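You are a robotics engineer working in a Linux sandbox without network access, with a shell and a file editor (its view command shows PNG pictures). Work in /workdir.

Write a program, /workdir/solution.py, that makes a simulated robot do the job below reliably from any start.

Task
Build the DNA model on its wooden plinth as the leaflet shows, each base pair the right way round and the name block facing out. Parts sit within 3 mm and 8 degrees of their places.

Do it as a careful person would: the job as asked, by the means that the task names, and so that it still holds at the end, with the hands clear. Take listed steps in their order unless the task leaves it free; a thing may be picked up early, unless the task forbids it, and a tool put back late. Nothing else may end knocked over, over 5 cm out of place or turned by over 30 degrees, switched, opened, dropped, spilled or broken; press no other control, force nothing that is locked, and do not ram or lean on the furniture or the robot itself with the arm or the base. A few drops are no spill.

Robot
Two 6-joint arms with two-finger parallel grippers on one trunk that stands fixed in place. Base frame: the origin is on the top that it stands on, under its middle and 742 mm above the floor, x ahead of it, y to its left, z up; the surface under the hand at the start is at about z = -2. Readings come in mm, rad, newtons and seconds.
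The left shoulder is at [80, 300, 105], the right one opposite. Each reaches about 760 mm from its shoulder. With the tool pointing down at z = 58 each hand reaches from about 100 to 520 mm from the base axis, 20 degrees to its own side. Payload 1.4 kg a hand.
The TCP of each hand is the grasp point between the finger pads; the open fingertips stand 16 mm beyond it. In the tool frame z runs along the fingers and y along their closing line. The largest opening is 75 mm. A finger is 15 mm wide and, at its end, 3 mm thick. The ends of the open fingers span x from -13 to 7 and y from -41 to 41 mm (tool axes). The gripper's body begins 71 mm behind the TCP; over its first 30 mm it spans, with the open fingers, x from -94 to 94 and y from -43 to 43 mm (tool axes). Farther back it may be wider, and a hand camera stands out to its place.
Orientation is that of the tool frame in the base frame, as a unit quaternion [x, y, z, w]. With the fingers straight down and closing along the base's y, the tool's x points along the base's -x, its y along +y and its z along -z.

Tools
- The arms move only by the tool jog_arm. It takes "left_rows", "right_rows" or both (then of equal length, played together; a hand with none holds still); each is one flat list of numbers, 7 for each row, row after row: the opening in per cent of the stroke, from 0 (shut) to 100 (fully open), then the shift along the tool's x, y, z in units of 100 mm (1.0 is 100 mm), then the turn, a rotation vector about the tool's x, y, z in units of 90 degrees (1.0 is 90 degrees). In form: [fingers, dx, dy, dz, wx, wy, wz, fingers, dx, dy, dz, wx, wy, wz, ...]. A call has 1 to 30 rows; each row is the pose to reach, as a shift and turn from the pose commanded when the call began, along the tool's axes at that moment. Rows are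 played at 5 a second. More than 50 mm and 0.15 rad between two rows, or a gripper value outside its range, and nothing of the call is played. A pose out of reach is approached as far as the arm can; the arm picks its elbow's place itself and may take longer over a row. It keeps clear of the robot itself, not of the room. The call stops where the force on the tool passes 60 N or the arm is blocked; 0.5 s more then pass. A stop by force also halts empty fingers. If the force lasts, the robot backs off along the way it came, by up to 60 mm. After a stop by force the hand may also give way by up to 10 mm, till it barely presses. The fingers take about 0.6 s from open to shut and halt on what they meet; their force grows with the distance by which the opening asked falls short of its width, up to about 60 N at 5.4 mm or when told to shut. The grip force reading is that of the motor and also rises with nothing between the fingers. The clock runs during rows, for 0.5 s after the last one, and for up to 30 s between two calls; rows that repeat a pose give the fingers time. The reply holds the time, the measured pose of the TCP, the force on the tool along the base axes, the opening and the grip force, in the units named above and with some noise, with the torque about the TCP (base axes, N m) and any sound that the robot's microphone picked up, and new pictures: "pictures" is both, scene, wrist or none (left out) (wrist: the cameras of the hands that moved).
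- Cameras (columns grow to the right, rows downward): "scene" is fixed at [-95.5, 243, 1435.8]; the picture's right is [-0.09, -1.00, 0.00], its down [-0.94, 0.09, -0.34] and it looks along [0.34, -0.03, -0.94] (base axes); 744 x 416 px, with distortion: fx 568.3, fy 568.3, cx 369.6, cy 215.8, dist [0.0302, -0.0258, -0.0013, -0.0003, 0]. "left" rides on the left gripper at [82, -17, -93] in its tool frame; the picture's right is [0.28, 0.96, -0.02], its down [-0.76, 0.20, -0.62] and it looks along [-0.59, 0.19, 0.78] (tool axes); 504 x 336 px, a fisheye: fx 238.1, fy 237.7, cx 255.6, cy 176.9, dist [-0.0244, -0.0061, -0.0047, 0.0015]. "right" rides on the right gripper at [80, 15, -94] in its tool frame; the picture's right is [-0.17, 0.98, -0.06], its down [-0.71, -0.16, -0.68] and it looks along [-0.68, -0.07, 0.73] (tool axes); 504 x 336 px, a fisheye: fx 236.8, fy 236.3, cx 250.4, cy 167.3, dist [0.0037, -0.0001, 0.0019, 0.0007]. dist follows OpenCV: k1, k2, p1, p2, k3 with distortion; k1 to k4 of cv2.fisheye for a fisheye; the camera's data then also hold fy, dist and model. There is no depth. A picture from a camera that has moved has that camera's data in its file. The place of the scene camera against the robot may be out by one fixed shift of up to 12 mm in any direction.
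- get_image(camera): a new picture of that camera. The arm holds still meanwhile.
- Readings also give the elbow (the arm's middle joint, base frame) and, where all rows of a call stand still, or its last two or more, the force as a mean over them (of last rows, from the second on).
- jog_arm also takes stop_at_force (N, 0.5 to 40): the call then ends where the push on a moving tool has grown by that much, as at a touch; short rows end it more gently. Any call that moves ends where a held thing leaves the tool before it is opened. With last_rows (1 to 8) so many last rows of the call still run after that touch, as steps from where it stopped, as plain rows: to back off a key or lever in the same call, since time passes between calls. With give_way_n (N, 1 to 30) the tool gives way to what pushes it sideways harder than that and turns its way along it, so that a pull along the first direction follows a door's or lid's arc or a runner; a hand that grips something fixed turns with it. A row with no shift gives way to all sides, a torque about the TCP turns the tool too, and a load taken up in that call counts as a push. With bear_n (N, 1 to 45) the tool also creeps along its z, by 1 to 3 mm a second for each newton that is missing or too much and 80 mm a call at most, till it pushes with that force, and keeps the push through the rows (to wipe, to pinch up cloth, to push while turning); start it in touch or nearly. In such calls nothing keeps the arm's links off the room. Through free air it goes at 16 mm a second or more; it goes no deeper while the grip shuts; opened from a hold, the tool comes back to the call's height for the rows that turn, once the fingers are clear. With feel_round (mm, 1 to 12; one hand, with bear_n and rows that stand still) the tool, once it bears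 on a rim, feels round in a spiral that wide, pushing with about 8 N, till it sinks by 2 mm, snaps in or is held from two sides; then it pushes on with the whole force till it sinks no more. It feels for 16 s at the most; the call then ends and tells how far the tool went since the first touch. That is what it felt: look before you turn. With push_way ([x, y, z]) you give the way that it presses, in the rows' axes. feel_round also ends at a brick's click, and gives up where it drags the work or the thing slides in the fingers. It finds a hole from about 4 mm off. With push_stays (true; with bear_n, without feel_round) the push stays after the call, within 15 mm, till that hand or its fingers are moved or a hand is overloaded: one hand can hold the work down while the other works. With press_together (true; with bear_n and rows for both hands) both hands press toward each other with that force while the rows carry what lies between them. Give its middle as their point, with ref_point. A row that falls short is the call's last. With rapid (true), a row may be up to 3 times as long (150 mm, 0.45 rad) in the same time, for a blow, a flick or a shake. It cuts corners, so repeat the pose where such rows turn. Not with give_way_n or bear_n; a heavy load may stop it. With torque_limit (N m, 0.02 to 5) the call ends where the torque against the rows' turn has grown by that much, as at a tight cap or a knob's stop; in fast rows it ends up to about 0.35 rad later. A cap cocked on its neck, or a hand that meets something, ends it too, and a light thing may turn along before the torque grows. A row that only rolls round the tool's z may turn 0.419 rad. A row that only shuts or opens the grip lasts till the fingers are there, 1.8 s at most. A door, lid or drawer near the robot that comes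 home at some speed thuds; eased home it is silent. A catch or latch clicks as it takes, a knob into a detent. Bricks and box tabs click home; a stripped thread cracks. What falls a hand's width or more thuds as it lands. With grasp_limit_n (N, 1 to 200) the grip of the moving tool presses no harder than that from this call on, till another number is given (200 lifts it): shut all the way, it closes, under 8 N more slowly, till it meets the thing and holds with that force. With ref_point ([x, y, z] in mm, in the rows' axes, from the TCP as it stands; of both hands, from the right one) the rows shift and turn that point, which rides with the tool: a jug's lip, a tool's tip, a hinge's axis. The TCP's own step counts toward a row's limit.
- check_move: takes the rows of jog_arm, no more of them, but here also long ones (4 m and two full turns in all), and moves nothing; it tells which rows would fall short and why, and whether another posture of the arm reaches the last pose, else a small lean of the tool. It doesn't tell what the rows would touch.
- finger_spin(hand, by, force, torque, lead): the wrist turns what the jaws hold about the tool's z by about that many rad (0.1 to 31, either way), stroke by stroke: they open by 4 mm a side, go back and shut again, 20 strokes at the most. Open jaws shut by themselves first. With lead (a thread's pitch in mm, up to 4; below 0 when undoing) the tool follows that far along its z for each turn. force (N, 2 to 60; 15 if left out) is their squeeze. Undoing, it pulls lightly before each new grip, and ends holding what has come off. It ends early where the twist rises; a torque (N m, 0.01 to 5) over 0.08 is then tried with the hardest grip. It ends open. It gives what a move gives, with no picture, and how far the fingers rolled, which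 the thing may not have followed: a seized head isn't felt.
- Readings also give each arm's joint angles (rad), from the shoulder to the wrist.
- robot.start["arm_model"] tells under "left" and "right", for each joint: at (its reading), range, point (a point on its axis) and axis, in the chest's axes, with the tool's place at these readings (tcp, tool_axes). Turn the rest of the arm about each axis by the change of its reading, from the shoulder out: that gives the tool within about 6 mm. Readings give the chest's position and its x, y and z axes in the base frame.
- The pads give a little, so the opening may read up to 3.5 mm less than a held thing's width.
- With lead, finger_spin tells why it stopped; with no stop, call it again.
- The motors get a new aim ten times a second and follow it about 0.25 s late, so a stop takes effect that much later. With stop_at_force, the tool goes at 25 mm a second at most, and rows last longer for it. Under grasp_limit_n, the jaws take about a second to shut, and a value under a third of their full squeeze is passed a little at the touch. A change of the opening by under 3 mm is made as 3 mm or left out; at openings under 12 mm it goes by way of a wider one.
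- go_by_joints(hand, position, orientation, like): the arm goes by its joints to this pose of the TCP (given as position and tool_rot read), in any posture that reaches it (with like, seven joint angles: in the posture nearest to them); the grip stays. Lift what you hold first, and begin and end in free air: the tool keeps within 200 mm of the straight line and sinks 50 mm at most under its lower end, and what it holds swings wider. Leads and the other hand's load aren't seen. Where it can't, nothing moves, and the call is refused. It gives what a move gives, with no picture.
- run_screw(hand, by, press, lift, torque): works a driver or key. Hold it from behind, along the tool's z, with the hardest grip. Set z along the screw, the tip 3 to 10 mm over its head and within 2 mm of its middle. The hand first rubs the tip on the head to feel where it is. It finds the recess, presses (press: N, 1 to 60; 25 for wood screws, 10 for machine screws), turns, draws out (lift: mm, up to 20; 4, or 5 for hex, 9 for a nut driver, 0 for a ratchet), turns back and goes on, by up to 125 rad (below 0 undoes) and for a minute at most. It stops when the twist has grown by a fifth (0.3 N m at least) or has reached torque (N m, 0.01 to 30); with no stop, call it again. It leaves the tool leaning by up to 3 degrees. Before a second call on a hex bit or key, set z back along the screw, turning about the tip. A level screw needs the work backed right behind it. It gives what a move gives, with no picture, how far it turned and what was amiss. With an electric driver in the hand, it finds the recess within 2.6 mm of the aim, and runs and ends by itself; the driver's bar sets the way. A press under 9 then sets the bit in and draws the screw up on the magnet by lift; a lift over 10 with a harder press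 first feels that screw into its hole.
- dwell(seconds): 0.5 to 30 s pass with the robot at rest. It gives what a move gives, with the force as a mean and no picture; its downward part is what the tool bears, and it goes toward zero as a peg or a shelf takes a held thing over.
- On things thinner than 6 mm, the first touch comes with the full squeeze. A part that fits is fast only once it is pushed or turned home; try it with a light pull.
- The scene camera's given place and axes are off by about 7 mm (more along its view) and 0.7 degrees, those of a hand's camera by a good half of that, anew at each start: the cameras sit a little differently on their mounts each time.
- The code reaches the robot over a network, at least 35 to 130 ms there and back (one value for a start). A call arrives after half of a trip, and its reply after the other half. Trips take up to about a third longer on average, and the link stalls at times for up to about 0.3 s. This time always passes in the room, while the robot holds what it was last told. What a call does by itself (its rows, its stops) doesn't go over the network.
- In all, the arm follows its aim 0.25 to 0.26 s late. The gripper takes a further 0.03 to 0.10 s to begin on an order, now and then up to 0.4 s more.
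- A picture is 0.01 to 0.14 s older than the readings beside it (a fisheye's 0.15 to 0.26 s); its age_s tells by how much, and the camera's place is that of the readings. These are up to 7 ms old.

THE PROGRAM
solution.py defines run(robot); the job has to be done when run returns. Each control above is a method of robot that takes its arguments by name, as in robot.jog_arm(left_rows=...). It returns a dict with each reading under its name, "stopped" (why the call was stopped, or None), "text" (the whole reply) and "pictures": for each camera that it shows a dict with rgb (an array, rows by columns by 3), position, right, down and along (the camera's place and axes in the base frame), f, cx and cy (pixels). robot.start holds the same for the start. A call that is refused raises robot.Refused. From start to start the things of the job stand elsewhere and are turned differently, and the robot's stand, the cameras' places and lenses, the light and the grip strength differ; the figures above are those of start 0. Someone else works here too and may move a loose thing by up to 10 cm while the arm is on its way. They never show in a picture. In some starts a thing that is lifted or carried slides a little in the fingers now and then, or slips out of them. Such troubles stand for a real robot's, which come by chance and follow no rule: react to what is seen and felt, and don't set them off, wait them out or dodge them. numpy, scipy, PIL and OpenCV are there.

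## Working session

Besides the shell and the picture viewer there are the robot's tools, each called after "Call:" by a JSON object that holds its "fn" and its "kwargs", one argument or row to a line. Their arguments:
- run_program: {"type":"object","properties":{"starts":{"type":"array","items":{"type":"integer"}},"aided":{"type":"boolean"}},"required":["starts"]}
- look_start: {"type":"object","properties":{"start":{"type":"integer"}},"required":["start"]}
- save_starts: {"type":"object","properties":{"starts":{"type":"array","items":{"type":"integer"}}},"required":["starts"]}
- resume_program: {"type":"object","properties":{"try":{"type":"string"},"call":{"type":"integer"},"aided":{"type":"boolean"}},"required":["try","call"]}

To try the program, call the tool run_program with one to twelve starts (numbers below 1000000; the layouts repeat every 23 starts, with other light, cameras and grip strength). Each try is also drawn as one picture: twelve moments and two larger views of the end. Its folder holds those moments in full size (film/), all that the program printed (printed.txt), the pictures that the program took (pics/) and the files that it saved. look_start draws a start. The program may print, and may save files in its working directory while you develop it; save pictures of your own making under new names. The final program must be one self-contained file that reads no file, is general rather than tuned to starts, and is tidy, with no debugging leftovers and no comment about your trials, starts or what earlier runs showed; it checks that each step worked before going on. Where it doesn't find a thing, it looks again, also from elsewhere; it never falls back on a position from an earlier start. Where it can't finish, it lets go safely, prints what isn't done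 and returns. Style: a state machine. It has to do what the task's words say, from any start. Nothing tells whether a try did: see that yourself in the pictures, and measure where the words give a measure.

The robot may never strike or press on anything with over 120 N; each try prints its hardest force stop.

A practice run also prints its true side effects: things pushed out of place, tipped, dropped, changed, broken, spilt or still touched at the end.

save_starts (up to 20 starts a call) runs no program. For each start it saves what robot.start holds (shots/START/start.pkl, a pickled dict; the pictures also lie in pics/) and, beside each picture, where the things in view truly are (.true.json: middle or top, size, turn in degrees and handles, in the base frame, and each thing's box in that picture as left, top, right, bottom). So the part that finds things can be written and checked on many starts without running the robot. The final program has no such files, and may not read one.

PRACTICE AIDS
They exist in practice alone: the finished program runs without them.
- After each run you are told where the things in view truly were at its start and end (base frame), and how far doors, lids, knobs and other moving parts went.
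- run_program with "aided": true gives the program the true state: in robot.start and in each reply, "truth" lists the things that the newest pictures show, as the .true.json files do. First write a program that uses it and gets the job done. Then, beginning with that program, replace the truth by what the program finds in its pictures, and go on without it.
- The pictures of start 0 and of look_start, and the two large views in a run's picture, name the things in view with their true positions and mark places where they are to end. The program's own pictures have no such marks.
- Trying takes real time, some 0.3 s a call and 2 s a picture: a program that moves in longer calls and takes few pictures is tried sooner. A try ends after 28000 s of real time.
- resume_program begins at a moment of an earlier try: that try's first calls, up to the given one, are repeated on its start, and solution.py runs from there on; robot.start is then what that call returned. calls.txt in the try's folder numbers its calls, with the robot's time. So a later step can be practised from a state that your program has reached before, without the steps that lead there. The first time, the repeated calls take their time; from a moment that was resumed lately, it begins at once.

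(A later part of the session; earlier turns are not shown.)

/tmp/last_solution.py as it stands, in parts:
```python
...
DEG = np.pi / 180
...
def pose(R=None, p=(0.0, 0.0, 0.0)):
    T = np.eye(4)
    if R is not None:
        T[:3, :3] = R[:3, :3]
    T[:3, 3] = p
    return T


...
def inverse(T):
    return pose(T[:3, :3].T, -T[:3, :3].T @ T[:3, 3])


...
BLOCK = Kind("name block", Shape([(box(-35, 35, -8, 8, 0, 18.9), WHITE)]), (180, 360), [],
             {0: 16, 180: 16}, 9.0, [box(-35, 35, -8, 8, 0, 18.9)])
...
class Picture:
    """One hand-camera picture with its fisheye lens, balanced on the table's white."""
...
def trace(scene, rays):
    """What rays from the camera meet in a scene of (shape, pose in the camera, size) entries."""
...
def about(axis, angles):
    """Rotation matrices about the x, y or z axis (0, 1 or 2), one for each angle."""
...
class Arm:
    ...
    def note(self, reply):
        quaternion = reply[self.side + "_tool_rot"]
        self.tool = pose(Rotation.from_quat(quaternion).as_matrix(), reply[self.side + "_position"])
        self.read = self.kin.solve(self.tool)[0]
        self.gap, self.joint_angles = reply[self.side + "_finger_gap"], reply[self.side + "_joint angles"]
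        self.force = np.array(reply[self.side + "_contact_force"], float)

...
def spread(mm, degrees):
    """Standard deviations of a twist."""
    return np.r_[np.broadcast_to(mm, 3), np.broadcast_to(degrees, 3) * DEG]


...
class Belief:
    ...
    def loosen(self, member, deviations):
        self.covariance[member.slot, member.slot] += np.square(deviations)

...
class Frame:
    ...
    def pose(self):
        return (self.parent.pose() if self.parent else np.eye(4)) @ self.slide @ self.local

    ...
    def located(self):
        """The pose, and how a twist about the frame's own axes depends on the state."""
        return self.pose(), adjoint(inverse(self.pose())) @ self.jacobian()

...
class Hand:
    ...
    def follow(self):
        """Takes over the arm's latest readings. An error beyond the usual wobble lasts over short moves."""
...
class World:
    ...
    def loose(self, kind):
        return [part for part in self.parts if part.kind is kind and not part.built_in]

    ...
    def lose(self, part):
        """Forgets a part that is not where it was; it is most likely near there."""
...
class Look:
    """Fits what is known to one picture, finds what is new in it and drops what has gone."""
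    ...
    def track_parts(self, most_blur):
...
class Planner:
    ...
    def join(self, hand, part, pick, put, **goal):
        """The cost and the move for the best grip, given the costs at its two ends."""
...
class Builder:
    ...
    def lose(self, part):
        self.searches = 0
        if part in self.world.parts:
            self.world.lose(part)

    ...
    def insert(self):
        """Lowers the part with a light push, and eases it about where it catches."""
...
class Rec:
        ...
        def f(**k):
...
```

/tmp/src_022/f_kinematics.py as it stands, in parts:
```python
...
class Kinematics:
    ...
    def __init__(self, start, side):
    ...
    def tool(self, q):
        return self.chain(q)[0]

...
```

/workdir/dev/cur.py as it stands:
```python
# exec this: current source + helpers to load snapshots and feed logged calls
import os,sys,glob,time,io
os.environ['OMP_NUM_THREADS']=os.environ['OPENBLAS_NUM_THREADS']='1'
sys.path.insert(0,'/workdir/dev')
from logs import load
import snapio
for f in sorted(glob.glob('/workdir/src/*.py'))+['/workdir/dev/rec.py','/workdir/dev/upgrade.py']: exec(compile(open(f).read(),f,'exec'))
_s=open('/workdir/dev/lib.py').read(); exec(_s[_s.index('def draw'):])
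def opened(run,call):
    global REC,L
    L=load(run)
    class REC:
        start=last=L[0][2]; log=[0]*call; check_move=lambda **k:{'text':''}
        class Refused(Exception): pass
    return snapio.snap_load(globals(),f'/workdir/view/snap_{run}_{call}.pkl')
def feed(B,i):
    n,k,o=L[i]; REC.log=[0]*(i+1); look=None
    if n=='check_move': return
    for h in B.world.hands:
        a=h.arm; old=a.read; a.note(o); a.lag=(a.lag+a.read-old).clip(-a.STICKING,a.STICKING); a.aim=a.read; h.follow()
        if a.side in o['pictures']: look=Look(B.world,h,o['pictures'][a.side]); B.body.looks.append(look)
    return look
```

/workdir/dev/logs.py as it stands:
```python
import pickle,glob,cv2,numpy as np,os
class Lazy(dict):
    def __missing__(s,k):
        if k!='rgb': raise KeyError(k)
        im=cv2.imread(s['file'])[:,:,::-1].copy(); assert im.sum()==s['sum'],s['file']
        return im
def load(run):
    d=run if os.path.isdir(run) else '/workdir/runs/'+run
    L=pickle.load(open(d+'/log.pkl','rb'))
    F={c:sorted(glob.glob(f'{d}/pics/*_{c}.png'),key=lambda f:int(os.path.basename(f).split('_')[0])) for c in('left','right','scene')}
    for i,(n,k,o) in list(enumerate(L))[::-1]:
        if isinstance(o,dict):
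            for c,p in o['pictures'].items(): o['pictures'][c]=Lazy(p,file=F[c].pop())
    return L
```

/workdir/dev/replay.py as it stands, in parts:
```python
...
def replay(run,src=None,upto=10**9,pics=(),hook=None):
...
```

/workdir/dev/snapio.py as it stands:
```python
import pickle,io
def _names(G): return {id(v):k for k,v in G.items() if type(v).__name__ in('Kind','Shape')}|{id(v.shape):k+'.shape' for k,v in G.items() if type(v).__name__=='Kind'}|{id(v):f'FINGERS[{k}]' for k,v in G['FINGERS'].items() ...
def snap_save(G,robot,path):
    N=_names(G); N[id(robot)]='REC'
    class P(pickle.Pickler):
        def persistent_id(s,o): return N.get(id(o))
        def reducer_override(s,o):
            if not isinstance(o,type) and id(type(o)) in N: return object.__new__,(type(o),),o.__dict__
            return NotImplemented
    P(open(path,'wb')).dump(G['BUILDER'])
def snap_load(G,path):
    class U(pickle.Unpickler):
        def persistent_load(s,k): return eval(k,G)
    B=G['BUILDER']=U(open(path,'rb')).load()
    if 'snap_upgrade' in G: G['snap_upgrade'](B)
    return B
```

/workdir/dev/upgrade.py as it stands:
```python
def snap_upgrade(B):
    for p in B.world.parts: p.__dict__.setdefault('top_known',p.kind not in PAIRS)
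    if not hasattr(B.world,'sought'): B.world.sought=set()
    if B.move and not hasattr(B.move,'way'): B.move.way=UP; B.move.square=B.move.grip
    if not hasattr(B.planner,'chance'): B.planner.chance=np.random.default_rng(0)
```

```bash
cd /workdir && cat src/f_kinematics.py | sed -n 5,84p; cat > /tmp/a.py <<'E'
exec(open('dev/cur.py').read())
for i in (3,4,5,6,7,9,11,12,13,14,15,18,20,22,24,26,28,30,31,32,33,34,37,39,40,41,42):
    B=opened('024_start72',11); W=B.world; h=W.hands[1]
    W.lose(W.loose(BLOCK)[0]); W.sought=set()
    n,k,o=L[i]; a=h.arm; a.note(o); a.lag=a.lag*0; h.follow()
    W.belief.covariance*=1e-4
    s=h.linkage.slot; W.belief.covariance[s[:4],s[:4]]+=(np.array([.6,.4,.4,.8])*DEG)**2
    v0=h.linkage.values.copy()
    Look.discover=lambda *a:None
    old=Look.track_parts
    lk=Look.__new__(Look); lk.track_parts=lambda b:old(lk,20); lk.__init__(W,h,o['pictures']['right'])
    print(i,(a.read/DEG).round(1)[:4],((h.linkage.values-v0)[:4]/DEG).round(2),(np.sqrt(np.diag(W.belief.covariance))[s[:4]]/DEG).round(2),len(lk.fits),len(lk.misfits),(a.kin.tool(a.read)-a.tool)[:3,3].round(1))
E
python /tmp/a.py 2>&1 | grep -v LOSE | cut -c1-220
```

```text
def about(axis, angles):
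    """Rotation matrices about the x, y or z axis (0, 1 or 2), one for each angle."""
    R = np.zeros(np.shape(angles) + (3, 3))
    a, b = (axis + 1) % 3, (axis + 2) % 3
    R[..., axis, axis] = 1.0
    R[..., a, a] = R[..., b, b] = np.cos(angles)
    R[..., b, a], R[..., a, b] = np.sin(angles), -np.sin(angles)
    return R


def poses(R, p):
    T = np.zeros(np.broadcast_shapes(R.shape[:-2], np.shape(p)[:-1]) + (4, 4))
    T[..., :3, :3], T[..., :3, 3], T[..., 3, 3] = R, p, 1.0
    return T


class Kinematics:
    """One arm, with the joints swing, shoulder, elbow, wrist, side and roll.

    All methods take a single posture or pose as well as an array of them.
    """

    AXES = (2, 1, 1, 1, 0, 2)

    def __init__(self, start, side):
        model, moving = start["arm_model"][side], [0, 1, 3, 4, 5, 6]
        chest = np.round(start["chest position"])
        point, axis = np.array(model["point"])[moving] + chest, np.array(model["axis"])[moving]
        u, _, vt = np.linalg.svd(np.transpose(model["tool_axes"]))
        tool = pose(u @ vt, model["tcp"] + chest)
        centre = point[5] + axis[5] * ((point[4] - point[5]) @ axis[5])
        lengths = np.linalg.norm(np.diff([*point[1:4], centre], axis=0), axis=1)
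        self.base = np.r_[point[0, :2], point[1, 2]]
        self.links = np.array([(np.linalg.norm(point[1] - self.base), 0, 0), *np.outer(lengths, UP),
                               (0, 0, 0), -apply(inverse(tool), centre)])
        posture = self.solve(tool)[0]
        sense = np.sign((self.chain(posture)[2] * axis).sum(1))
        travel = np.array(model["range"])[moving] - np.array(model["at"])[moving, None]
        self.low, self.high = np.sort(posture[:, None] + sense[:, None] * travel).T

    def chain(self, q):
        """The tool's pose, a point on each joint's axis, and the axes."""
        R, p, points, axes = np.eye(3), self.base + np.zeros(q.shape[:-1] + (3,)), [], []
        for joint, axis in enumerate(self.AXES):
            R = R @ about(axis, q[..., joint])
            points.append(p)
            axes.append(R[..., axis])
            p = p + R @ self.links[joint]
        return poses(R, p), np.stack(points, -2), np.stack(axes, -2)

    def tool(self, q):
        return self.chain(q)[0]

    def jacobian(self, q, point):
        """How a point that rides with the tool shifts and turns with each joint."""
        _, points, axes = self.chain(q)
        return np.vstack([np.cross(axes, point - points).T, axes.T])

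    def solve(self, T):
        """The posture for a pose of the tool, and by how many mm the arm is too short for it."""
        centre = T[..., :3, 3] - T[..., :3, :3] @ self.links[5] - self.base
        swing = np.arctan2(centre[..., 1], centre[..., 0])
        M = about(2, -swing) @ T[..., :3, :3]
        pitch = np.arctan2(M[..., 0, 2], M[..., 2, 2]) % (2 * np.pi)
        side, roll = -np.arcsin(M[..., 1, 2].clip(-1, 1)), np.arctan2(M[..., 1, 0], M[..., 1, 1])
        upper, fore, wrist = self.links[1:4, 2]
        out = np.hypot(centre[..., 0], centre[..., 1]) - self.links[0, 0] - wrist * np.sin(pitch)
        up = centre[..., 2] - wrist * np.cos(pitch)
        span = np.hypot(out, up)
        elbow = np.arccos(((span ** 2 - upper ** 2 - fore ** 2) / (2 * upper * fore)).clip(-1, 1))
        shoulder = np.arctan2(out, up) - np.arctan2(fore * np.sin(elbow), upper + fore * np.cos(elbow))
        q = np.stack([swing, shoulder, elbow, pitch - shoulder - elbow, side, roll], -1)
        return q, np.maximum(span - upper - fore, 0.0)

    def slack(self, q):
        """The angle that is left to the nearest joint limit."""
        return np.minimum(q - self.low, self.high - q).min(-1)


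3 [34.9  3.8 69.2 91.4] [-0.13  0.22 -0.28  0.27] [0.01 0.08 0.09 0.05] 11 1 [-0. -0. -0.]
4 [-34.4   3.6  69.8  91. ] [ 0.17 -0.08  0.23 -0.05] [0.01 0.09 0.12 0.08] 12 0 [-0.  0.  0.]
5 [-49.8 -15.8  95.5  96.2] [ 0.21  0.03 -0.03 -0.01] [0.01 0.06 0.07 0.05] 12 2 [ 0. -0.  0.]
6 [ -0.  -16.1  95.8  96.5] [-0.33 -0.04  0.07 -0.11] [0.01 0.05 0.04 0.03] 15 1 [-0.  0.  0.]
7 [ 50.2 -15.3  95.3  95.9] [-0.17  0.19 -0.17  0.16] [0.01 0.05 0.03 0.02] 15 1 [0. 0. 0.]
9 [-32.7  19.5  94.9   3.3] [-0.08  0.01 -0.03 -0.07] [0.09 0.17 0.32 0.47] 3 0 [ 0.  0. -0.]
11 [-22.4  57.4  24.4  63.6] [-0.57  0.15  0.27  1.01] [0.02 0.17 0.32 0.22] 2 1 [0. 0. 0.]
12 [-21.4  67.2  12.5  67.4] [-1.71  0.24  0.37  1.47] [0.2  0.18 0.34 0.29] 1 1 [-0.  0.  0.]
13 [-21.2  68.2  11.2  68.6] [-1.9   0.18  0.41  1.92] [0.22 0.18 0.34 0.31] 1 1 [-0.  0.  0.]
14 [-21.2  66.4  15.3  66.1] [-1.62  0.12  0.37  1.75] [0.21 0.18 0.34 0.31] 1 1 [-0.  0. -0.]
15 [-20.8  65.3  15.7  66. ] [-1.86  0.24  0.39  1.17] [0.1  0.18 0.34 0.21] 2 0 [0. 0. 0.]
18 [-21.8  64.1  11.4  70.2] [-1.34  0.07  0.32  1.77] [0.2  0.18 0.35 0.28] 1 1 [0. 0. 0.]
20 [-22.   60.7  20.   65.6] [-1.21  0.15  0.29  1.21] [0.19 0.18 0.34 0.3 ] 1 1 [ 0.  0. -0.]
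22 [-21.8  62.    9.4  73.6] [-1.4   0.07  0.3   1.7 ] [0.02 0.17 0.34 0.2 ] 2 1 [-0.  0.  0.]
24 [-22.5  39.5  38.9  80. ] [-0.19 -0.24  0.75 -0.62] [0.01 0.07 0.12 0.08] 10 3 [0. 0. 0.]
26 [-18.4  29.9  48.6  75.9] [ 0.14  0.09  0.28 -0.2 ] [0.02 0.16 0.22 0.14] 8 1 [0. 0. 0.]
28 [-35.4  28.8  66.8  41.7] [-0.01 -0.04  0.    0.06] [0.15 0.29 0.33 0.55] 3 0 [ 0.  0. -0.]
30 [-24.2  60.2  14.8  89.9] [-1.25  0.02  0.28  1.49] [0.02 0.18 0.33 0.2 ] 2 3 [ 0.  0. -0.]
31 [-23.7  66.8  10.   90.3] [-1.9   0.37  0.58  2.25] [0.01 0.18 0.34 0.2 ] 2 3 [-0.  0.  0.]
32 [-22.7  68.5   7.4  90.5] [-2.36  0.67  0.79  2.12] [0.04 0.18 0.34 0.2 ] 1 4 [-0.  0.  0.]
33 [-23.1  65.   11.9  88.7] [-1.91  0.73  0.91  1.84] [0.02 0.19 0.34 0.2 ] 5 4 [ 0.  0. -0.]
34 [-23.3  64.6  13.1  87.9] [-1.81  0.71  0.9   1.78] [0.02 0.19 0.34 0.2 ] 5 4 [-0. -0. -0.]
37 [-23.7  61.2  14.1  88.7] [-1.77  0.65  0.76  1.5 ] [0.02 0.19 0.34 0.2 ] 5 4 [ 0. -0.  0.]
39 [-22.4  62.8  10.   91. ] [-1.83  0.22  0.55  1.8 ] [0.02 0.18 0.34 0.19] 2 3 [0. 0. 0.]
40 [-22.1  60.5  22.4  82. ] [-1.19  0.11  0.9   0.95] [0.01 0.17 0.31 0.21] 2 3 [ 0.  0. -0.]
41 [-22.8  59.2  24.6  80.9] [-0.69 -0.02  0.99  0.66] [0.01 0.17 0.3  0.2 ] 2 3 [0. 0. 0.]
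42 [-23.4  57.6  28.2  79.1] [-0.49 -0.03  0.83  0.5 ] [0.01 0.16 0.28 0.2 ] 2 3 [ 0. -0. -0.]
```

```bash
cd /workdir && cat > /tmp/a.py <<'E'
exec(open('dev/cur.py').read())
old=Look.track_parts; Look.discover=lambda *a:None
for i in (24,26,30,31,32,33,34,37,39,40,41,42):
    B=opened('024_start72',160); W=B.world; h=W.hands[1]; W.handled=None
    for p in list(W.parts):
        if p.parent is not W.table: W.lose(p)
    W.sought=set()
    n,k,o=L[i]; a=h.arm; a.note(o); a.lag=a.lag*0; h.follow()
    T0=h.jaws.pose()
    W.belief.covariance*=1e-3
    s=h.linkage.slot; W.belief.covariance[s[:4],s[:4]]+=(np.array([1,.4,.4,.8])*DEG)**2
    for it in range(3):
        lk=Look.__new__(Look); lk.track_parts=lambda b:old(lk,30); lk.is_gone=lambda p:False; lk.__init__(W,h,o['pictures']['right'])
        if it<2: W.belief.loosen(h.jaws,spread(4,1))
    T=h.jaws.pose(); R=about(2,-a.read[0])
    print(i,(a.read/DEG).round(1),R@(T-T0)[:3,3],R@Rotation.from_matrix(T[:3,:3]@T0[:3,:3].T).as_rotvec()/DEG,[(p.kind.name[:3],int(np.linalg.norm(f.pose[:3,3]))) for p,f in lk.fits.items() if p in W.parts],len(lk.misfits),o['right_contact_force'])
print([ (t['name'][:6],t['centre'][:2]) for t in L[30][2]['truth']])
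print([ (t['name'][:6],t['centre'][:2]) for t in L[42][2]['truth']])
E
python /tmp/a.py 2>&1 | grep -v LOSE | cut -c1-420
```

```text
24 [-22.5  39.5  38.9  80.    0.9  85.1] [ 2.14 -0.56  0.02] [-0.01 -0.37 -0.13] [('G-C', 246), ('A-T', 282), ('A-T', 331), ('A-T', 387), ('cap', 426)] 2 [3.7, -2.3, 1.5]
26 [-18.4  29.9  48.6  75.9  10.  -85.2] [ 0.94  1.88 -0.65] [ 0.25 -0.31  0.05] [('A-T', 271), ('G-C', 298), ('A-T', 306), ('pli', 458)] 0 [1.0, -0.1, 0.3]
30 [-24.2  60.2  14.8  89.9   5.8  42.6] [-5.95 -9.49  0.22] [-0.12 -0.17 -0.24] [('G-C', 137), ('A-T', 171), ('G-C', 303), ('cap', 342), ('run', 387)] 0 [-5.1, 1.3, -1.1]
31 [-23.7  66.8  10.   90.3   5.7  42.2] [ -8.75 -14.71  -2.27] [-0.18  0.21 -0.98] [('G-C', 104), ('A-T', 146), ('G-C', 291), ('run', 377)] 1 [-0.8, 1.0, -0.9]
32 [-22.7  68.5   7.4  90.5   5.6  42.9] [ -9.85 -17.26  -3.49] [-0.22  0.36 -1.31] [('G-C', 103), ('A-T', 149), ('G-C', 297), ('run', 383)] 1 [1.6, -0.9, 0.1]
33 [-23.1  65.   11.9  88.7   6.   42.9] [ -8.24 -12.93  -2.17] [-0.08  0.34 -0.88] [('G-C', 112), ('A-T', 155), ('G-C', 300), ('cap', 335), ('run', 385)] 0 [-2.6, 1.1, -1.0]
34 [-23.3  64.6  13.1  87.9   6.   42.7] [ -7.93 -12.23  -2.08] [-0.1   0.34 -0.89] [('G-C', 111), ('A-T', 153), ('G-C', 299), ('cap', 334), ('run', 384)] 0 [-1.3, 0.9, -1.1]
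37 [-23.7  61.2  14.1  88.7   5.5  42.4] [ -7.14 -12.41  -2.5 ] [-0.05  0.31 -0.91] [('G-C', 130), ('A-T', 167), ('G-C', 303), ('cap', 340), ('run', 387)] 0 [2.1, -0.3, -0.5]
39 [-22.4  62.8  10.   91.    9.1  43.7] [ -8.9  -15.38  -2.13] [-0.06  0.34 -1.17] [('G-C', 131), ('A-T', 169), ('G-C', 306), ('cap', 342), ('run', 390)] 0 [-1.2, 0.9, 0.4]
40 [-22.1  60.5  22.4  82.    9.4  42.9] [-4.71 -8.48 -1.52] [ 0.01  0.09 -0.77] [('G-C', 105), ('A-T', 153), ('G-C', 302), ('cap', 338), ('run', 389)] 0 [2.3, -0.4, 0.4]
41 [-22.8  59.2  24.6  80.9   9.   42.4] [-3.75 -4.21 -1.42] [ 0.05  0.09 -0.34] [('G-C', 105), ('A-T', 152), ('G-C', 300), ('cap', 337), ('run', 387)] 0 [1.8, -0.1, 0.4]
42 [-23.4  57.6  28.2  79.1   9.4  42.6] [-2.48 -2.36 -0.99] [ 0.12  0.01 -0.08] [('G-C', 101), ('A-T', 148), ('G-C', 296), ('cap', 334), ('run', 383)] 0 [2.2, -0.6, 0.7]
[('model ', [358.0, -193.0]), ('name b', [539.0, -500.0]), ('backbo', [156.0, -76.0]), ('green ', [238.0, -350.0]), ('backbo', [424.0, 299.0]), ('green ', [449.0, -500.0]), ('backbo', [217.0, 68.0]), ('yellow', [295.0, -580.0]), ('backbo', [158.0, 192.0]), ('yellow', [460.0, -342.0]), ('backbo', [485.0, -216.0]), ('yellow', [472.0, -427.0]), ('backbo', [435.0, -44.0]), ('green ', [253.0, -401.0]), ('backbo', [563.0, 
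[('model ', [358.0, -193.0]), ('name b', [539.0, -500.0]), ('backbo', [156.0, -76.0]), ('green ', [238.0, -350.0]), ('backbo', [424.0, 299.0]), ('green ', [449.0, -500.0]), ('backbo', [217.0, 68.0]), ('yellow', [295.0, -580.0]), ('backbo', [158.0, 192.0]), ('yellow', [460.0, -342.0]), ('backbo', [485.0, -216.0]), ('yellow', [472.0, -427.0]), ('backbo', [435.0, -44.0]), ('green ', [253.0, -401.0]), ('backbo', [563.0, 
```

```bash
cd /workdir && cat > /tmp/a.py <<'E'
exec(open('dev/cur.py').read())
B=opened('024_start72',160); h=B.world.hands[1]; a=h.arm
print(B.world.leaflet, a.kin.links)
for i in (24,30,31,32,33,37,39,40,41,42):
    n,k,o=L[i]; a.note(o)
    P=Picture(o['pictures']['right'])
    print(i,o['right_position'],o['chest position'],o['chest axes'][0],o['right_elbow'],(inverse(a.tool)@P.read_pose)[:3,3],o['right_torque'],o['clock'],len(k['right_rows'])//7,o['pictures']['right']['age_s'])
print(L[32][2]['text'][:1500])
E
python /tmp/a.py 2>&1 | grep -v LOSE | cut -c1-220; ls runs/024_start72/film | head -20
```

```text
(array([[   0.97,   -0.24,    0.  ,  548.15],
       [   0.24,    0.97,    0.  , -254.93],
       [   0.  ,    0.  ,    1.  ,   -7.52],
       [   0.  ,    0.  ,    0.  ,    1.  ]]), np.float64(1.120516187802125), np.float64(0.24681429497825644)) [[ 20.     0.     0.  ]
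 [  0.     0.   264.  ]
 [  0.     0.   252.24]
 [  0.     0.    73.99]
 [  0.     0.     0.  ]
 [ 43.97   0.06 166.29]]
24 [556.4, -460.9, 134.1] [0.1, 0.1, 105.0] [1.0, 0.0, 0.0] [233.0, -372.1, 308.9] [ 77.83   9.6  -93.17] [0.0, 0.08, -0.02] 53.2 9 0.158
30 [544.1, -503.2, 59.2] [0.1, 0.1, 105.0] [1.0, 0.0, 0.0] [287.1, -402.0, 237.1] [ 78.01   9.53 -92.78] [-0.02, -0.05, 0.0] 71.9 11 0.166
31 [550.8, -501.4, 22.7] [0.1, 0.1, 105.0] [1.0, 0.0, 0.0] [299.9, -405.0, 210.8] [ 78.08   9.26 -93.07] [0.0, -0.01, -0.01] 75.2 9 0.179
32 [559.8, -494.1, 20.1] [0.1, 0.1, 105.0] [1.0, 0.0, 0.0] [305.1, -402.0, 203.1] [ 78.14   9.58 -92.88] [0.03, 0.02, 0.0] 78.1 6 0.16
33 [556.0, -498.3, 30.7] [0.1, 0.1, 105.0] [1.0, 0.0, 0.0] [298.9, -401.9, 214.8] [ 77.63   9.76 -93.2 ] [-0.01, 0.01, -0.01] 81.8 4 0.183
37 [551.8, -501.0, 54.0] [0.1, 0.1, 105.0] [1.0, 0.0, 0.0] [290.0, -401.0, 231.9] [ 78.08   9.77 -92.88] [-0.01, 0.03, 0.03] 92.5 6 0.18
39 [554.1, -499.6, 57.9] [0.1, 0.1, 105.0] [1.0, 0.0, 0.0] [295.7, -396.8, 225.0] [ 78.11   9.8  -93.35] [0.0, -0.04, 0.02] 96.5 3 0.162
40 [554.3, -498.0, 23.8] [0.1, 0.1, 105.0] [1.0, 0.0, 0.0] [291.0, -394.1, 236.0] [ 78.15   9.97 -93.18] [-0.02, 0.05, 0.01] 99.0 8 0.177
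41 [550.3, -502.4, 24.3] [0.1, 0.1, 105.0] [1.0, 0.0, 0.0] [287.1, -396.0, 239.9] [ 77.9    9.65 -92.95] [0.05, -0.01, 0.0] 100.6 4 0.177
42 [544.1, -506.6, 21.5] [0.1, 0.1, 105.0] [1.0, 0.0, 0.0] [282.9, -396.0, 246.0] [ 77.87   9.47 -93.05] [0.02, 0.03, 0.0] 102.3 4 0.154
clock: 78.1
left_position: [171.2, 430.1, 161.1]
left_tool_rot: [-0.419, 0.907, 0.017, 0.033]
left_contact_force: [-0.4, -0.1, 1.1]
left_torque: [0.03, 0.0, -0.01]
left_finger_gap: 75.0
left_finger_force: 0.0
left_joint angles: [-0.862, -0.272, 0.0, 1.906, 1.433, 1.574, 0.002]
left_elbow: [26.9, 261.0, 359.0]
right_position: [559.8, -494.1, 20.1]
right_tool_rot: [0.542, 0.831, -0.027, 0.125]
right_contact_force: [1.6, -0.9, 0.1]
right_torque: [0.03, 0.02, 0.0]
right_finger_gap: 29.0
right_finger_force: 0.1
right_joint angles: [-0.396, 1.189, 0.0, 0.382, 1.332, 1.667, 0.749]
right_elbow: [305.1, -402.0, 203.1]
right joints allow a turn about the tool's z of: [1.222, 0.0]
chest position: [0.1, 0.1, 105.0]
chest axes: [[1.0, 0.0, 0.0], [0.0, 1.0, 0.0], [0.0, 0.0, 1.0]]
00_0s.png
01_40s.png
02_88s.png
03_126s.png
04_181s.png
05_256s.png
06_394s.png
07_547s.png
08_673s.png
09_794s.png
10_978s.png
11_1103s.png
```

View /workdir/runs/024_start72/film/02_88s.png

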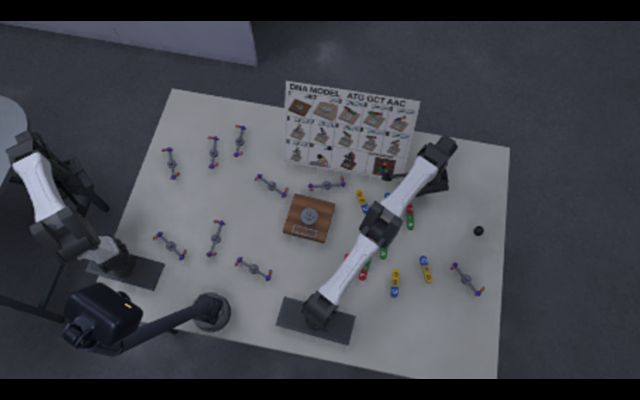

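```bash
cd /workdir && cat dev/logs.py; cat > /tmp/a.py <<'E'
import pickle,glob,numpy as np
for f in sorted(glob.glob('runs/0[12]*/log.pkl')):
    L=pickle.load(open(f,'rb')); out=[]
    for i,(n,k,o) in enumerate(L):
        if isinstance(o,dict) and o.get('pictures'):
            for s in ('left','right'):
                if s in o['pictures']:
                    e=np.degrees(o[s+'_joint angles'][3])-13.9
                    if e<27: out.append(f'{i}{s[0]}:{e:.0f}')
    if out: print(f[5:16],' '.join(out[:14]))
E
python /tmp/a.py
```

```text
import pickle,glob,cv2,numpy as np,os
class Lazy(dict):
    def __missing__(s,k):
        if k!='rgb': raise KeyError(k)
        im=cv2.imread(s['file'])[:,:,::-1].copy(); assert im.sum()==s['sum'],s['file']
        return im
def load(run):
    d=run if os.path.isdir(run) else '/workdir/runs/'+run
    L=pickle.load(open(d+'/log.pkl','rb'))
    F={c:sorted(glob.glob(f'{d}/pics/*_{c}.png'),key=lambda f:int(os.path.basename(f).split('_')[0])) for c in('left','right','scene')}
    for i,(n,k,o) in list(enumerate(L))[::-1]:
        if isinstance(o,dict):
            for c,p in o['pictures'].items(): o['pictures'][c]=Lazy(p,file=F[c].pop())
    return L
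011_start6/ 10l:16 11l:24 12l:13 13l:9 14l:11 16l:10 17l:16 19l:24 20l:26 21l:25 23l:12 24l:12 25l:14 26l:16
012_start10 9r:6 11r:24 12r:22 171r:15 172r:23 173r:26 174r:24 175r:26 177r:11 178r:20 240l:13 241l:16 242l:17 243l:19
012_start3/ 9r:25 10r:16 11r:13 12r:23 13r:17 15r:15 17r:24 18r:20 19r:18 20r:15 186l:24 211l:10 212l:21 213l:15
012_start4/ 157l:22 158l:25 163l:19 222l:18 227l:19 250l:21 251l:23 252l:18 255l:22 257l:18
012_start6/ 10l:13 11l:9 12l:14 13l:9 14l:11 16l:9 259r:14 260r:13 261r:13 262r:15 263r:15 265r:19 267r:9
016_start46 10l:15 11l:13 12l:14 13l:12 14l:15 15l:16 17l:13 18l:12 19l:16 21l:11
016_start47 174r:16 175r:21 180r:18 201r:14 202r:15 257l:15 258l:26
016_start48 9r:15 10r:13 157l:14 158l:23 162l:15 181l:12 182l:16 184l:25 186l:14 212l:14 213l:12
016_start50 139l:24 144l:23 196l:18 201l:18
017_start53 9r:16 217r:15 218r:13 219r:18
017_start55 14l:14 15l:21 235l:15 236l:2 237l:3 238l:9 239l:4
017_start58 76r:13 77r:24 78r:24 236l:21 243l:27 248l:19 249l:18 250l:19 254l:12
017_start59 140r:24 173l:14 174l:16 175l:20 190r:22 203r:20 210r:22 234l:27 248r:23 249r:20
017_start60 11l:18 12l:26 13l:24 202l:15 203l:21
019_start51 209r:26 238l:14 239l:21 240l:18 241l:18 242l:19 247l:11 254l:14 255l:18 258l:26 260l:12 281l:19 282l:14 286l:11
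019_start54 178r:26 242l:25 301r:13 302r:11 305r:24 307r:13 309r:26
019_start61 178l:24
019_start62 18r:15 19r:15 20r:15 21r:12 23r:14 25r:16 205r:14 206r:23 211r:14 288r:14 290r:13 292r:20 293r:12
019_start63 276l:24
019_start64 112r:26 205l:26 213l:24 239l:27
022_start46 13l:15 14l:12 357r:19 361l:26
022_start49 17l:20
022_start51 247l:17 248l:21 249l:22 250l:21 255l:18 257l:14 265l:15 266l:15 267l:15 270l:24 272l:11 279l:16 280l:17 281l:20
022_start52 13l:13 14l:12 15l:10 256r:15 257r:24 258r:26 260r:25 264r:19
022_start56 11r:11 12r:25 13r:24 178r:13 180r:14 182r:12 183r:26 184r:20 185r:19 186r:22 221l:14 222l:22 223l:24 227l:15
022_start61 246l:24 247l:21
022_start65 13l:24 268l:15 269l:24
022_start66 205r:15 206r:21 209r:9 290l:24 296l:21 324r:18 326r:12
022_start67 204r:20 246l:20 281r:13 283r:13 285r:14 286r:11 307l:7 308l:27 309l:23
022_start68 13l:15 14l:17 15l:18 202l:26 229l:27 255l:11 256l:21 257l:18 354r:17
023_start49 21r:24 22r:13 23r:11 25r:21
023_start69 13l:14 14l:13
024_start70 101r:26 103r:23
024_start71 11r:15 12r:12 13r:11 14r:13 260l:14 261l:22 262l:21 263l:20 264l:22 268l:12 294l:16 295l:17 297l:26 299l:11
024_start72 11r:24 12r:12 13r:12 14r:15 15r:15 16r:17 18r:11 20r:20 22r:9 30r:15 31r:11 32r:8 33r:11 34r:13
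024_start73 304l:24 306l:14 382r:23 436l:17 437l:13 438l:13 440l:23 442l:11 500l:11 603l:15 608l:17 632r:22
024_start74 314l:10 353l:17 354l:20 355l:21 358l:26 362l:16 369l:16 370l:18 372l:26 374l:12 397l:13 418l:17 419l:13 423l:11
024_start75 277r:17 278r:10 279r:16 282r:10 284r:13 286r:21 288r:15 404r:12 405r:15 407r:23 409r:11
```

```bash
cd /workdir && cat dev/replay.py dev/snapio.py
```

```text
# replay.py RUN [solution file] [-p call call ...]: feeds a try's replies to the program again
import os
os.environ['OMP_NUM_THREADS']=os.environ['OPENBLAS_NUM_THREADS']='1'
import sys
sys.path.insert(0,'/workdir/dev')
from logs import load
import numpy as np,cv2
class End(BaseException): pass
class Replay:
    class Refused(Exception): pass
    def __init__(s,L,upto=10**9): s.L=L; s.i=0; s.start=L[0][2]; s.upto=upto; s.last=s.start; s.log=[0]; s.warned=False
    def __getattr__(s,n):
        def f(**k):
            if n=='check_move' and (s.i+1>=len(s.L) or s.L[s.i+1][0]!=n): return {'text':''}
            s.i+=1
            if s.i>=len(s.L) or s.i>s.upto: raise End
            n0,k0,o=s.L[s.i]; s.log.append(0)
            if n0!=n or set(k)-{'like'}!=set(k0)-{'like'}: print('DIVERGED at',s.i,n,list(k),n0,list(k0)); raise End
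            if isinstance(o,str): raise s.Refused(o)
            s.last=o if 'clock' in o else s.last; return o
        return f
def replay(run,src=None,upto=10**9,pics=(),hook=None):
    d=run if os.path.isdir(run) else '/workdir/runs/'+run
    src=src or d+'/solution.py'
    if not os.path.exists(src): src='/workdir/solution.py'
    G={'__name__':'sol'}; exec(compile(open(src).read(),src,'exec'),G)
    R=G['REC']=Replay(load(d),upto); G['LOOKS']=looks={}
    init=G['Look'].__init__
    def spy(self,*a,**k):
        init(self,*a,**k); G['W']=self.world
        if R.i in pics: looks.setdefault(R.i,[]).append(self)
        if hook: hook(G,R,self)
    G['Look'].__init__=spy
    try: G.get('_run',G['run'])(R)
    except End: pass
    return G
if __name__=='__main__':
    a=sys.argv[1:]; pics=[]
    if '-p' in a: pics=list(map(int,a[a.index('-p')+1:])); a=a[:a.index('-p')]
    if pics and not os.environ.get('V'): sys.stdout=open('/dev/null','w')
    G=replay(a[0],a[1] if a[1:] else None,max(pics) if pics else 10**9,pics)
    if pics:
        s=open('/workdir/dev/lib.py').read(); exec(s[s.index('def draw'):],G)
        G['sheet']([G['draw'](l,float(os.environ.get('SC',1.5))) for k in pics for l in G['LOOKS'].get(k,[])],int(os.environ.get('COLS',2)))
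import pickle,io
def _names(G): return {id(v):k for k,v in G.items() if type(v).__name__ in('Kind','Shape')}|{id(v.shape):k+'.shape' for k,v in G.items() if type(v).__name__=='Kind'}|{id(v):f'FINGERS[{k}]' for k,v in G['FINGERS'].items()}|{id(v):k for k,v in G.items() if isinstance(v,type) and v.__module__==G['__name__']}
def snap_save(G,robot,path):
    N=_names(G); N[id(robot)]='REC'
    class P(pickle.Pickler):
        def persistent_id(s,o): return N.get(id(o))
        def reducer_override(s,o):
            if not isinstance(o,type) and id(type(o)) in N: return object.__new__,(type(o),),o.__dict__
            return NotImplemented
    P(open(path,'wb')).dump(G['BUILDER'])
def snap_load(G,path):
    class U(pickle.Unpickler):
        def persistent_load(s,k): return eval(k,G)
    B=G['BUILDER']=U(open(path,'rb')).load()
    if 'snap_upgrade' in G: G['snap_upgrade'](B)
    return B
```

```bash
cd /workdir && cat > dev/stretch.py <<'E'
# stretch.py RUN: hand pose errors at looks with a nearly straight elbow, against the belief before the episode
import sys,io,pickle; sys.path.insert(0,'/workdir/dev')
import replay as rp, snapio, os, numpy as np
from scipy.spatial.transform import Rotation
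run=sys.argv[1]; so=sys.stdout; sys.stdout=io.StringIO(); S={'busy':0}; path=f'/tmp/st_{run}.pkl'; OUT=[]
def hook(G,R,look):
    if S['busy'] or 'BUILDER' not in G: return
    a=look.hand.arm; DEG=G['DEG']
    if a.read[2]>42*DEG or R.i<8: snapio.snap_save(G,R,path); return
    S['busy']=1; B0=G['BUILDER']; B=snapio.snap_load(G,path); G['BUILDER']=B0
    W=B.world; h=W.hands[look.world.hands.index(look.hand)]; W.handled=None; Look=G['Look']
    for p in list(W.parts):
        if p.parent in (W.hands[0].jaws,W.hands[1].jaws): W.lose(p)
    W.sought=set(); h.arm.note(R.last); h.arm.lag=a.lag; h.jaws.local=np.eye(4); h.follow(); T0=h.jaws.pose()
    W.belief.covariance*=1e-2
    s=h.linkage.slot; W.belief.covariance[s[:4],s[:4]]+=(np.array([1,.4,.4,.8])*DEG)**2
    for it in range(3):
        W.belief.loosen(h.jaws,G['spread'](4,.6))
        lk=Look.__new__(Look); lk.track_parts=lambda b:Look.track_parts(lk,30); lk.is_gone=lambda p:False; lk.discover=lambda k:0; lk.__init__(W,h,R.last['pictures'][a.side])
    T=h.jaws.pose(); Q=G['about'](2,-a.read[0]); sd=np.sqrt(np.diag(W.belief.covariance)[h.jaws.slot][:3].sum()); J=h.jaws.located()[1]; sd=np.sqrt(np.trace((J@W.belief.covariance@J.T)[:3,:3]))
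    dp,dr=Q@(T-T0)[:3,3],Q@Rotation.from_matrix(T[:3,:3]@T0[:3,:3].T).as_rotvec()/DEG
    OUT.append((R.i,a.side,a.read,T,T0,sd,h.linkage.values,a.tool,h.linkage.foot.local))
    if sd<2.5: print(run[4:],R.i,a.side[0],(a.read/DEG).round().astype(int),dp.round(1),dr.round(1),f'{sd:.1f}',sum(p in W.parts for p in lk.fits),len(lk.misfits),file=so)
    S['busy']=0
rp.replay(run,hook=hook); pickle.dump(OUT,open(f'/tmp/stretch_{run}.pkl','wb'))
E
time (for r in 022_start51 022_start56 024_start71 024_start74; do echo $r; done | xargs -P2 -I{} sh -c 'python dev/stretch.py {} > /tmp/s_{}.txt 2>&1'); for f in /tmp/s_02*.txt; do python - $f <<'E'
import sys,re
L=[l for l in open(sys.argv[1]) if l.startswith('start')]
key=lambda l:(l.split()[2],int(re.findall(r'-?\d+',l[l.index('['):])[2]))
L.sort(key=key)
for l in L:
    if key(l)[1]<30: print(re.sub(' +',' ',l.strip()))
E
done
```

```text
start71 299 l [-60 44 10 84 18 18] [-1.8 0.1 0.5] [-0.3 -0.1 0.6] 0.4 5 6
start71 268 l [-69 46 12 84 -23 -33] [ 1.2 -0.2 0.4] [-0.6 0.3 -0.2] 0.3 6 8
start71 260 l [-69 45 14 83 -22 -33] [ 1.7 -0. -0.2] [-0.4 0.3 -0.3] 0.3 9 6
start71 294 l [-60 43 15 82 17 17] [-0.9 -0.3 0.2] [-0.1 0. 0.6] 0.3 10 3
start71 295 l [-60 44 18 80 17 17] [-0.8 -0.2 0.5] [-0.2 0.1 0.4] 0.2 11 6
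start71 263 l [-69 44 20 79 -23 -33] [ 1.4 0.3 -0.2] [-0.4 0.2 -0.2] 0.3 10 6
start71 261 l [-69 43 22 79 -23 -33] [ 1.6 -0.3 -0.5] [-0.4 0.4 -0.3] 0.3 10 6
start71 262 l [-69 43 22 79 -23 -33] [ 1.2 -0.1 -0.2] [-0.5 0.4 -0.3] 0.3 10 6
start71 264 l [-69 43 22 79 -23 -33] [ 1.4 -0.6 -0.3] [-0.4 0.3 -0.3] 0.3 10 6
start71 297 l [-60 40 26 75 18 18] [-1.1 -0.2 -0.2] [-0.1 0. 0.6] 0.2 12 7
start71 266 l [-69 41 27 75 -23 -33] [ 1.4 -0.6 -0.2] [-0.5 0.3 -0.3] 0.3 11 5
start71 13 r [-23 67 11 83 -14 -31] [ 4.9 -6.3 -4.6] [-1.1 -0.4 -1.9] 0.4 2 0
start71 12 r [-23 67 12 82 -14 -31] [ 4.7 -6.5 -4.4] [-1.5 0.3 -2. ] 0.4 2 0
start71 14 r [-23 66 14 82 -14 -31] [ 4.3 -5.9 -4.4] [-1.4 0.2 -1.9] 0.4 2 0
start71 11 r [-24 62 16 80 -14 -31] [ 6. -3.2 -3. ] [-0.4 0.5 -0.3] 0.4 2 0
start74 314 l [-69 44 10 84 5 4] [ 1.1 3.5 -0.8] [ 0.4 -0.2 -1.6] 0.6 4 2
start74 423 l [-76 50 10 86 -23 -31] [-0.1 -0.5 0.5] [-0.3 0.2 -0.4] 0.2 9 4
start74 425 l [-76 47 11 85 -23 -31] [-0.4 -1.9 -1.1] [ 0.3 0.6 -0.2] 0.2 7 2
start74 374 l [-77 46 12 83 -26 -29] [-1. -0.1 -1.8] [ 0. 0.4 -0.1] 0.5 4 5
start74 397 l [-75 41 12 83 -22 -30] [ 0.1 -0.7 1.4] [ 0. 0.5 -1. ] 0.9 2 0
start74 419 l [-76 46 13 84 -23 -30] [-0. -0.5 -0.6] [ 0.1 0.2 -0.8] 0.2 7 3
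start74 362 l [-70 45 16 81 4 3] [-0.9 -0.2 0.9] [-0.1 0.2 -0.8] 0.3 7 5
start74 369 l [-77 44 16 82 -25 -29] [-0.3 0.6 0.3] [ 0.3 0.2 -0.3] 0.3 5 3
start74 353 l [-70 44 17 81 4 3] [-1.4 -0.6 1.5] [ 0.1 0. -1.1] 0.3 7 4
start74 418 l [-76 43 17 81 -22 -31] [-1.5 -1.3 3. ] [ 0.1 -0.1 -0.6] 0.2 5 2
start74 354 l [-71 45 19 79 3 3] [-0.7 -0.2 0.7] [ 0.2 -0.1 -0.9] 0.2 8 5
start74 370 l [-77 45 19 80 -26 -29] [ 0. 0.8 -0.1] [-0. 0.3 -0.2] 0.2 7 4
start74 355 l [-71 44 21 78 3 3] [-0.2 0.3 0.3] [-0.2 0.3 -1.1] 0.3 7 6
start74 358 l [-71 42 26 75 3 3] [0.2 0.3 0.2] [-0.6 0.8 -1. ] 0.3 7 7
start74 372 l [-77 42 26 75 -26 -29] [-0.8 1. 0.3] [ 0.1 0.3 -0.3] 0.2 7 5
real	4m7.638s
user	6m52.126s
sys	0m20.038s
```

```bash
cd /workdir && tail -3 /tmp/s_022_start51.txt; sed -i 's/rp.replay(run,hook=hook)/rp.replay(run,hook=hook,upto=int((sys.argv[2:] or [9999])[0]))/; s/if sd<2.5/if sd<4/' dev/stretch.py; for r in 023_start69 023_start49 024_start72; do python dev/stretch.py $r 45 2>&1 | tail -22| sed 's/  */ /g'; done
```

```text
    self.discover(kind, guess)
    ~~~~~~~~~~~~~^^^^^^^^^^^^^
TypeError: hook.<locals>.<lambda>() takes 1 positional argument but 2 were given
start69 13 l [-48 62 14 73 -9 -24] [ 1.3 -1. -0.9] [-0.3 0.3 0.1] 0.3 4 0
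start69 14 l [-48 67 13 72 -9 -23] [ 1.5 -2.7 -0.4] [ 0. 0.4 -0.4] 0.3 3 1
start49 21 r [-23 58 24 67 12 41] [-7.1 -9.1 -0. ] [0.7 1.2 0.6] 0.7 2 1
start49 22 r [-23 67 13 67 12 42] [-11.5 -11. -1.1] [ 0.5 0.9 -0.3] 0.7 2 1
start49 23 r [-23 68 11 67 11 39] [ -9. -17.1 -5.3] [-0.7 0.1 -1.4] 0.5 2 0
start49 25 r [-22 60 21 67 11 40] [ -6.3 -1.8 -10.9] [-1.5 3.7 0.1] 1.2 2 1
start72 11 r [-22 57 24 64 17 45] [-7. -6.5 -4.3] [ 0.2 0.5 -0.2] 0.6 3 0
start72 12 r [-21 67 13 67 18 46] [-11.5 -14.4 -4.5] [ 0.3 1.4 -0.6] 0.5 3 0
start72 13 r [-21 68 11 69 18 46] [-10.8 -15.9 -5.2] [ 0.3 2.2 -1.5] 0.5 2 1
start72 14 r [-21 66 15 66 17 46] [ -9.4 -14.6 -5.5] [ 0.3 2.3 -1.4] 0.5 2 1
start72 15 r [-21 65 16 66 17 46] [ -8.8 -12.9 -5.1] [ 0.2 1.6 -1.3] 0.6 2 1
start72 16 r [-22 65 17 65 18 46] [-16.3 -3.9 -17.3] [ 0.8 1.9 -1. ] 1.1 1 2
start72 18 r [-22 64 11 70 18 46] [-11. -13.9 -1.9] [ 0.6 1.5 -1.1] 0.6 2 1
start72 20 r [-22 61 20 66 18 46] [ -8.9 -14.4 -4. ] [-0.1 0.3 -0.9] 1.5 2 1
start72 22 r [-22 62 9 74 18 46] [-12.5 -17.6 -5.3] [-0.2 0.5 -1. ] 0.7 3 1
start72 24 r [-22 39 39 80 1 85] [ 0. -3.1 -0.9] [ 0.1 -0.3 -0.3] 0.4 8 4
start72 30 r [-24 60 15 90 6 43] [-5.3 -6.7 0.1] [-0.4 -0.2 0.2] 0.3 6 0
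start72 31 r [-24 67 10 90 6 42] [ -8.1 -11.6 -2.7] [-0.2 0.3 -0.7] 0.3 5 1
start72 32 r [-23 69 7 91 6 43] [ -9.1 -14.1 -3.8] [-0.2 0.5 -0.9] 0.3 5 1
start72 33 r [-23 65 12 89 6 43] [ -7.5 -13.9 -2.5] [-0.3 0.3 -1. ] 0.3 6 0
start72 34 r [-23 65 13 88 6 43] [ -8. -13. -2.] [-0.2 0.5 -1. ] 0.3 6 0
start72 35 r [-23 66 13 88 6 42] [ -7.6 -13.7 -2.9] [-0.3 0.5 -1. ] 0.3 5 1
start72 37 r [-24 61 14 89 5 42] [ -7.1 -13.1 -2.4] [-0.2 0.4 -1. ] 0.3 6 0
start72 39 r [-22 63 10 91 9 44] [ -8. -12.5 -2.2] [-0.3 0.3 -0.8] 0.3 6 0
start72 40 r [-22 60 22 82 9 43] [-4.9 -5.6 -1.4] [-0.1 0.3 -0.4] 0.3 6 0
start72 41 r [-23 59 25 81 9 42] [-3.4 -5. -1.4] [-0. 0.1 -0.4] 0.3 6 0
start72 42 r [-23 58 28 79 9 43] [-3. -3.5 -1.2] [-0.1 0.2 -0.1] 0.3 6 0
```

```bash
cd /workdir && python - <<'E'
import cv2,numpy as np
f='runs/024_start72/film/'
ims=[cv2.imread(f+n)[60:380,240:520] for n in('00_0s.png','01_40s.png','02_88s.png')]
cv2.imwrite('view/a.png',cv2.resize(np.hstack(ims),None,fx=2,fy=2,interpolation=cv2.INTER_CUBIC))
E
```

```text
(no output)
```

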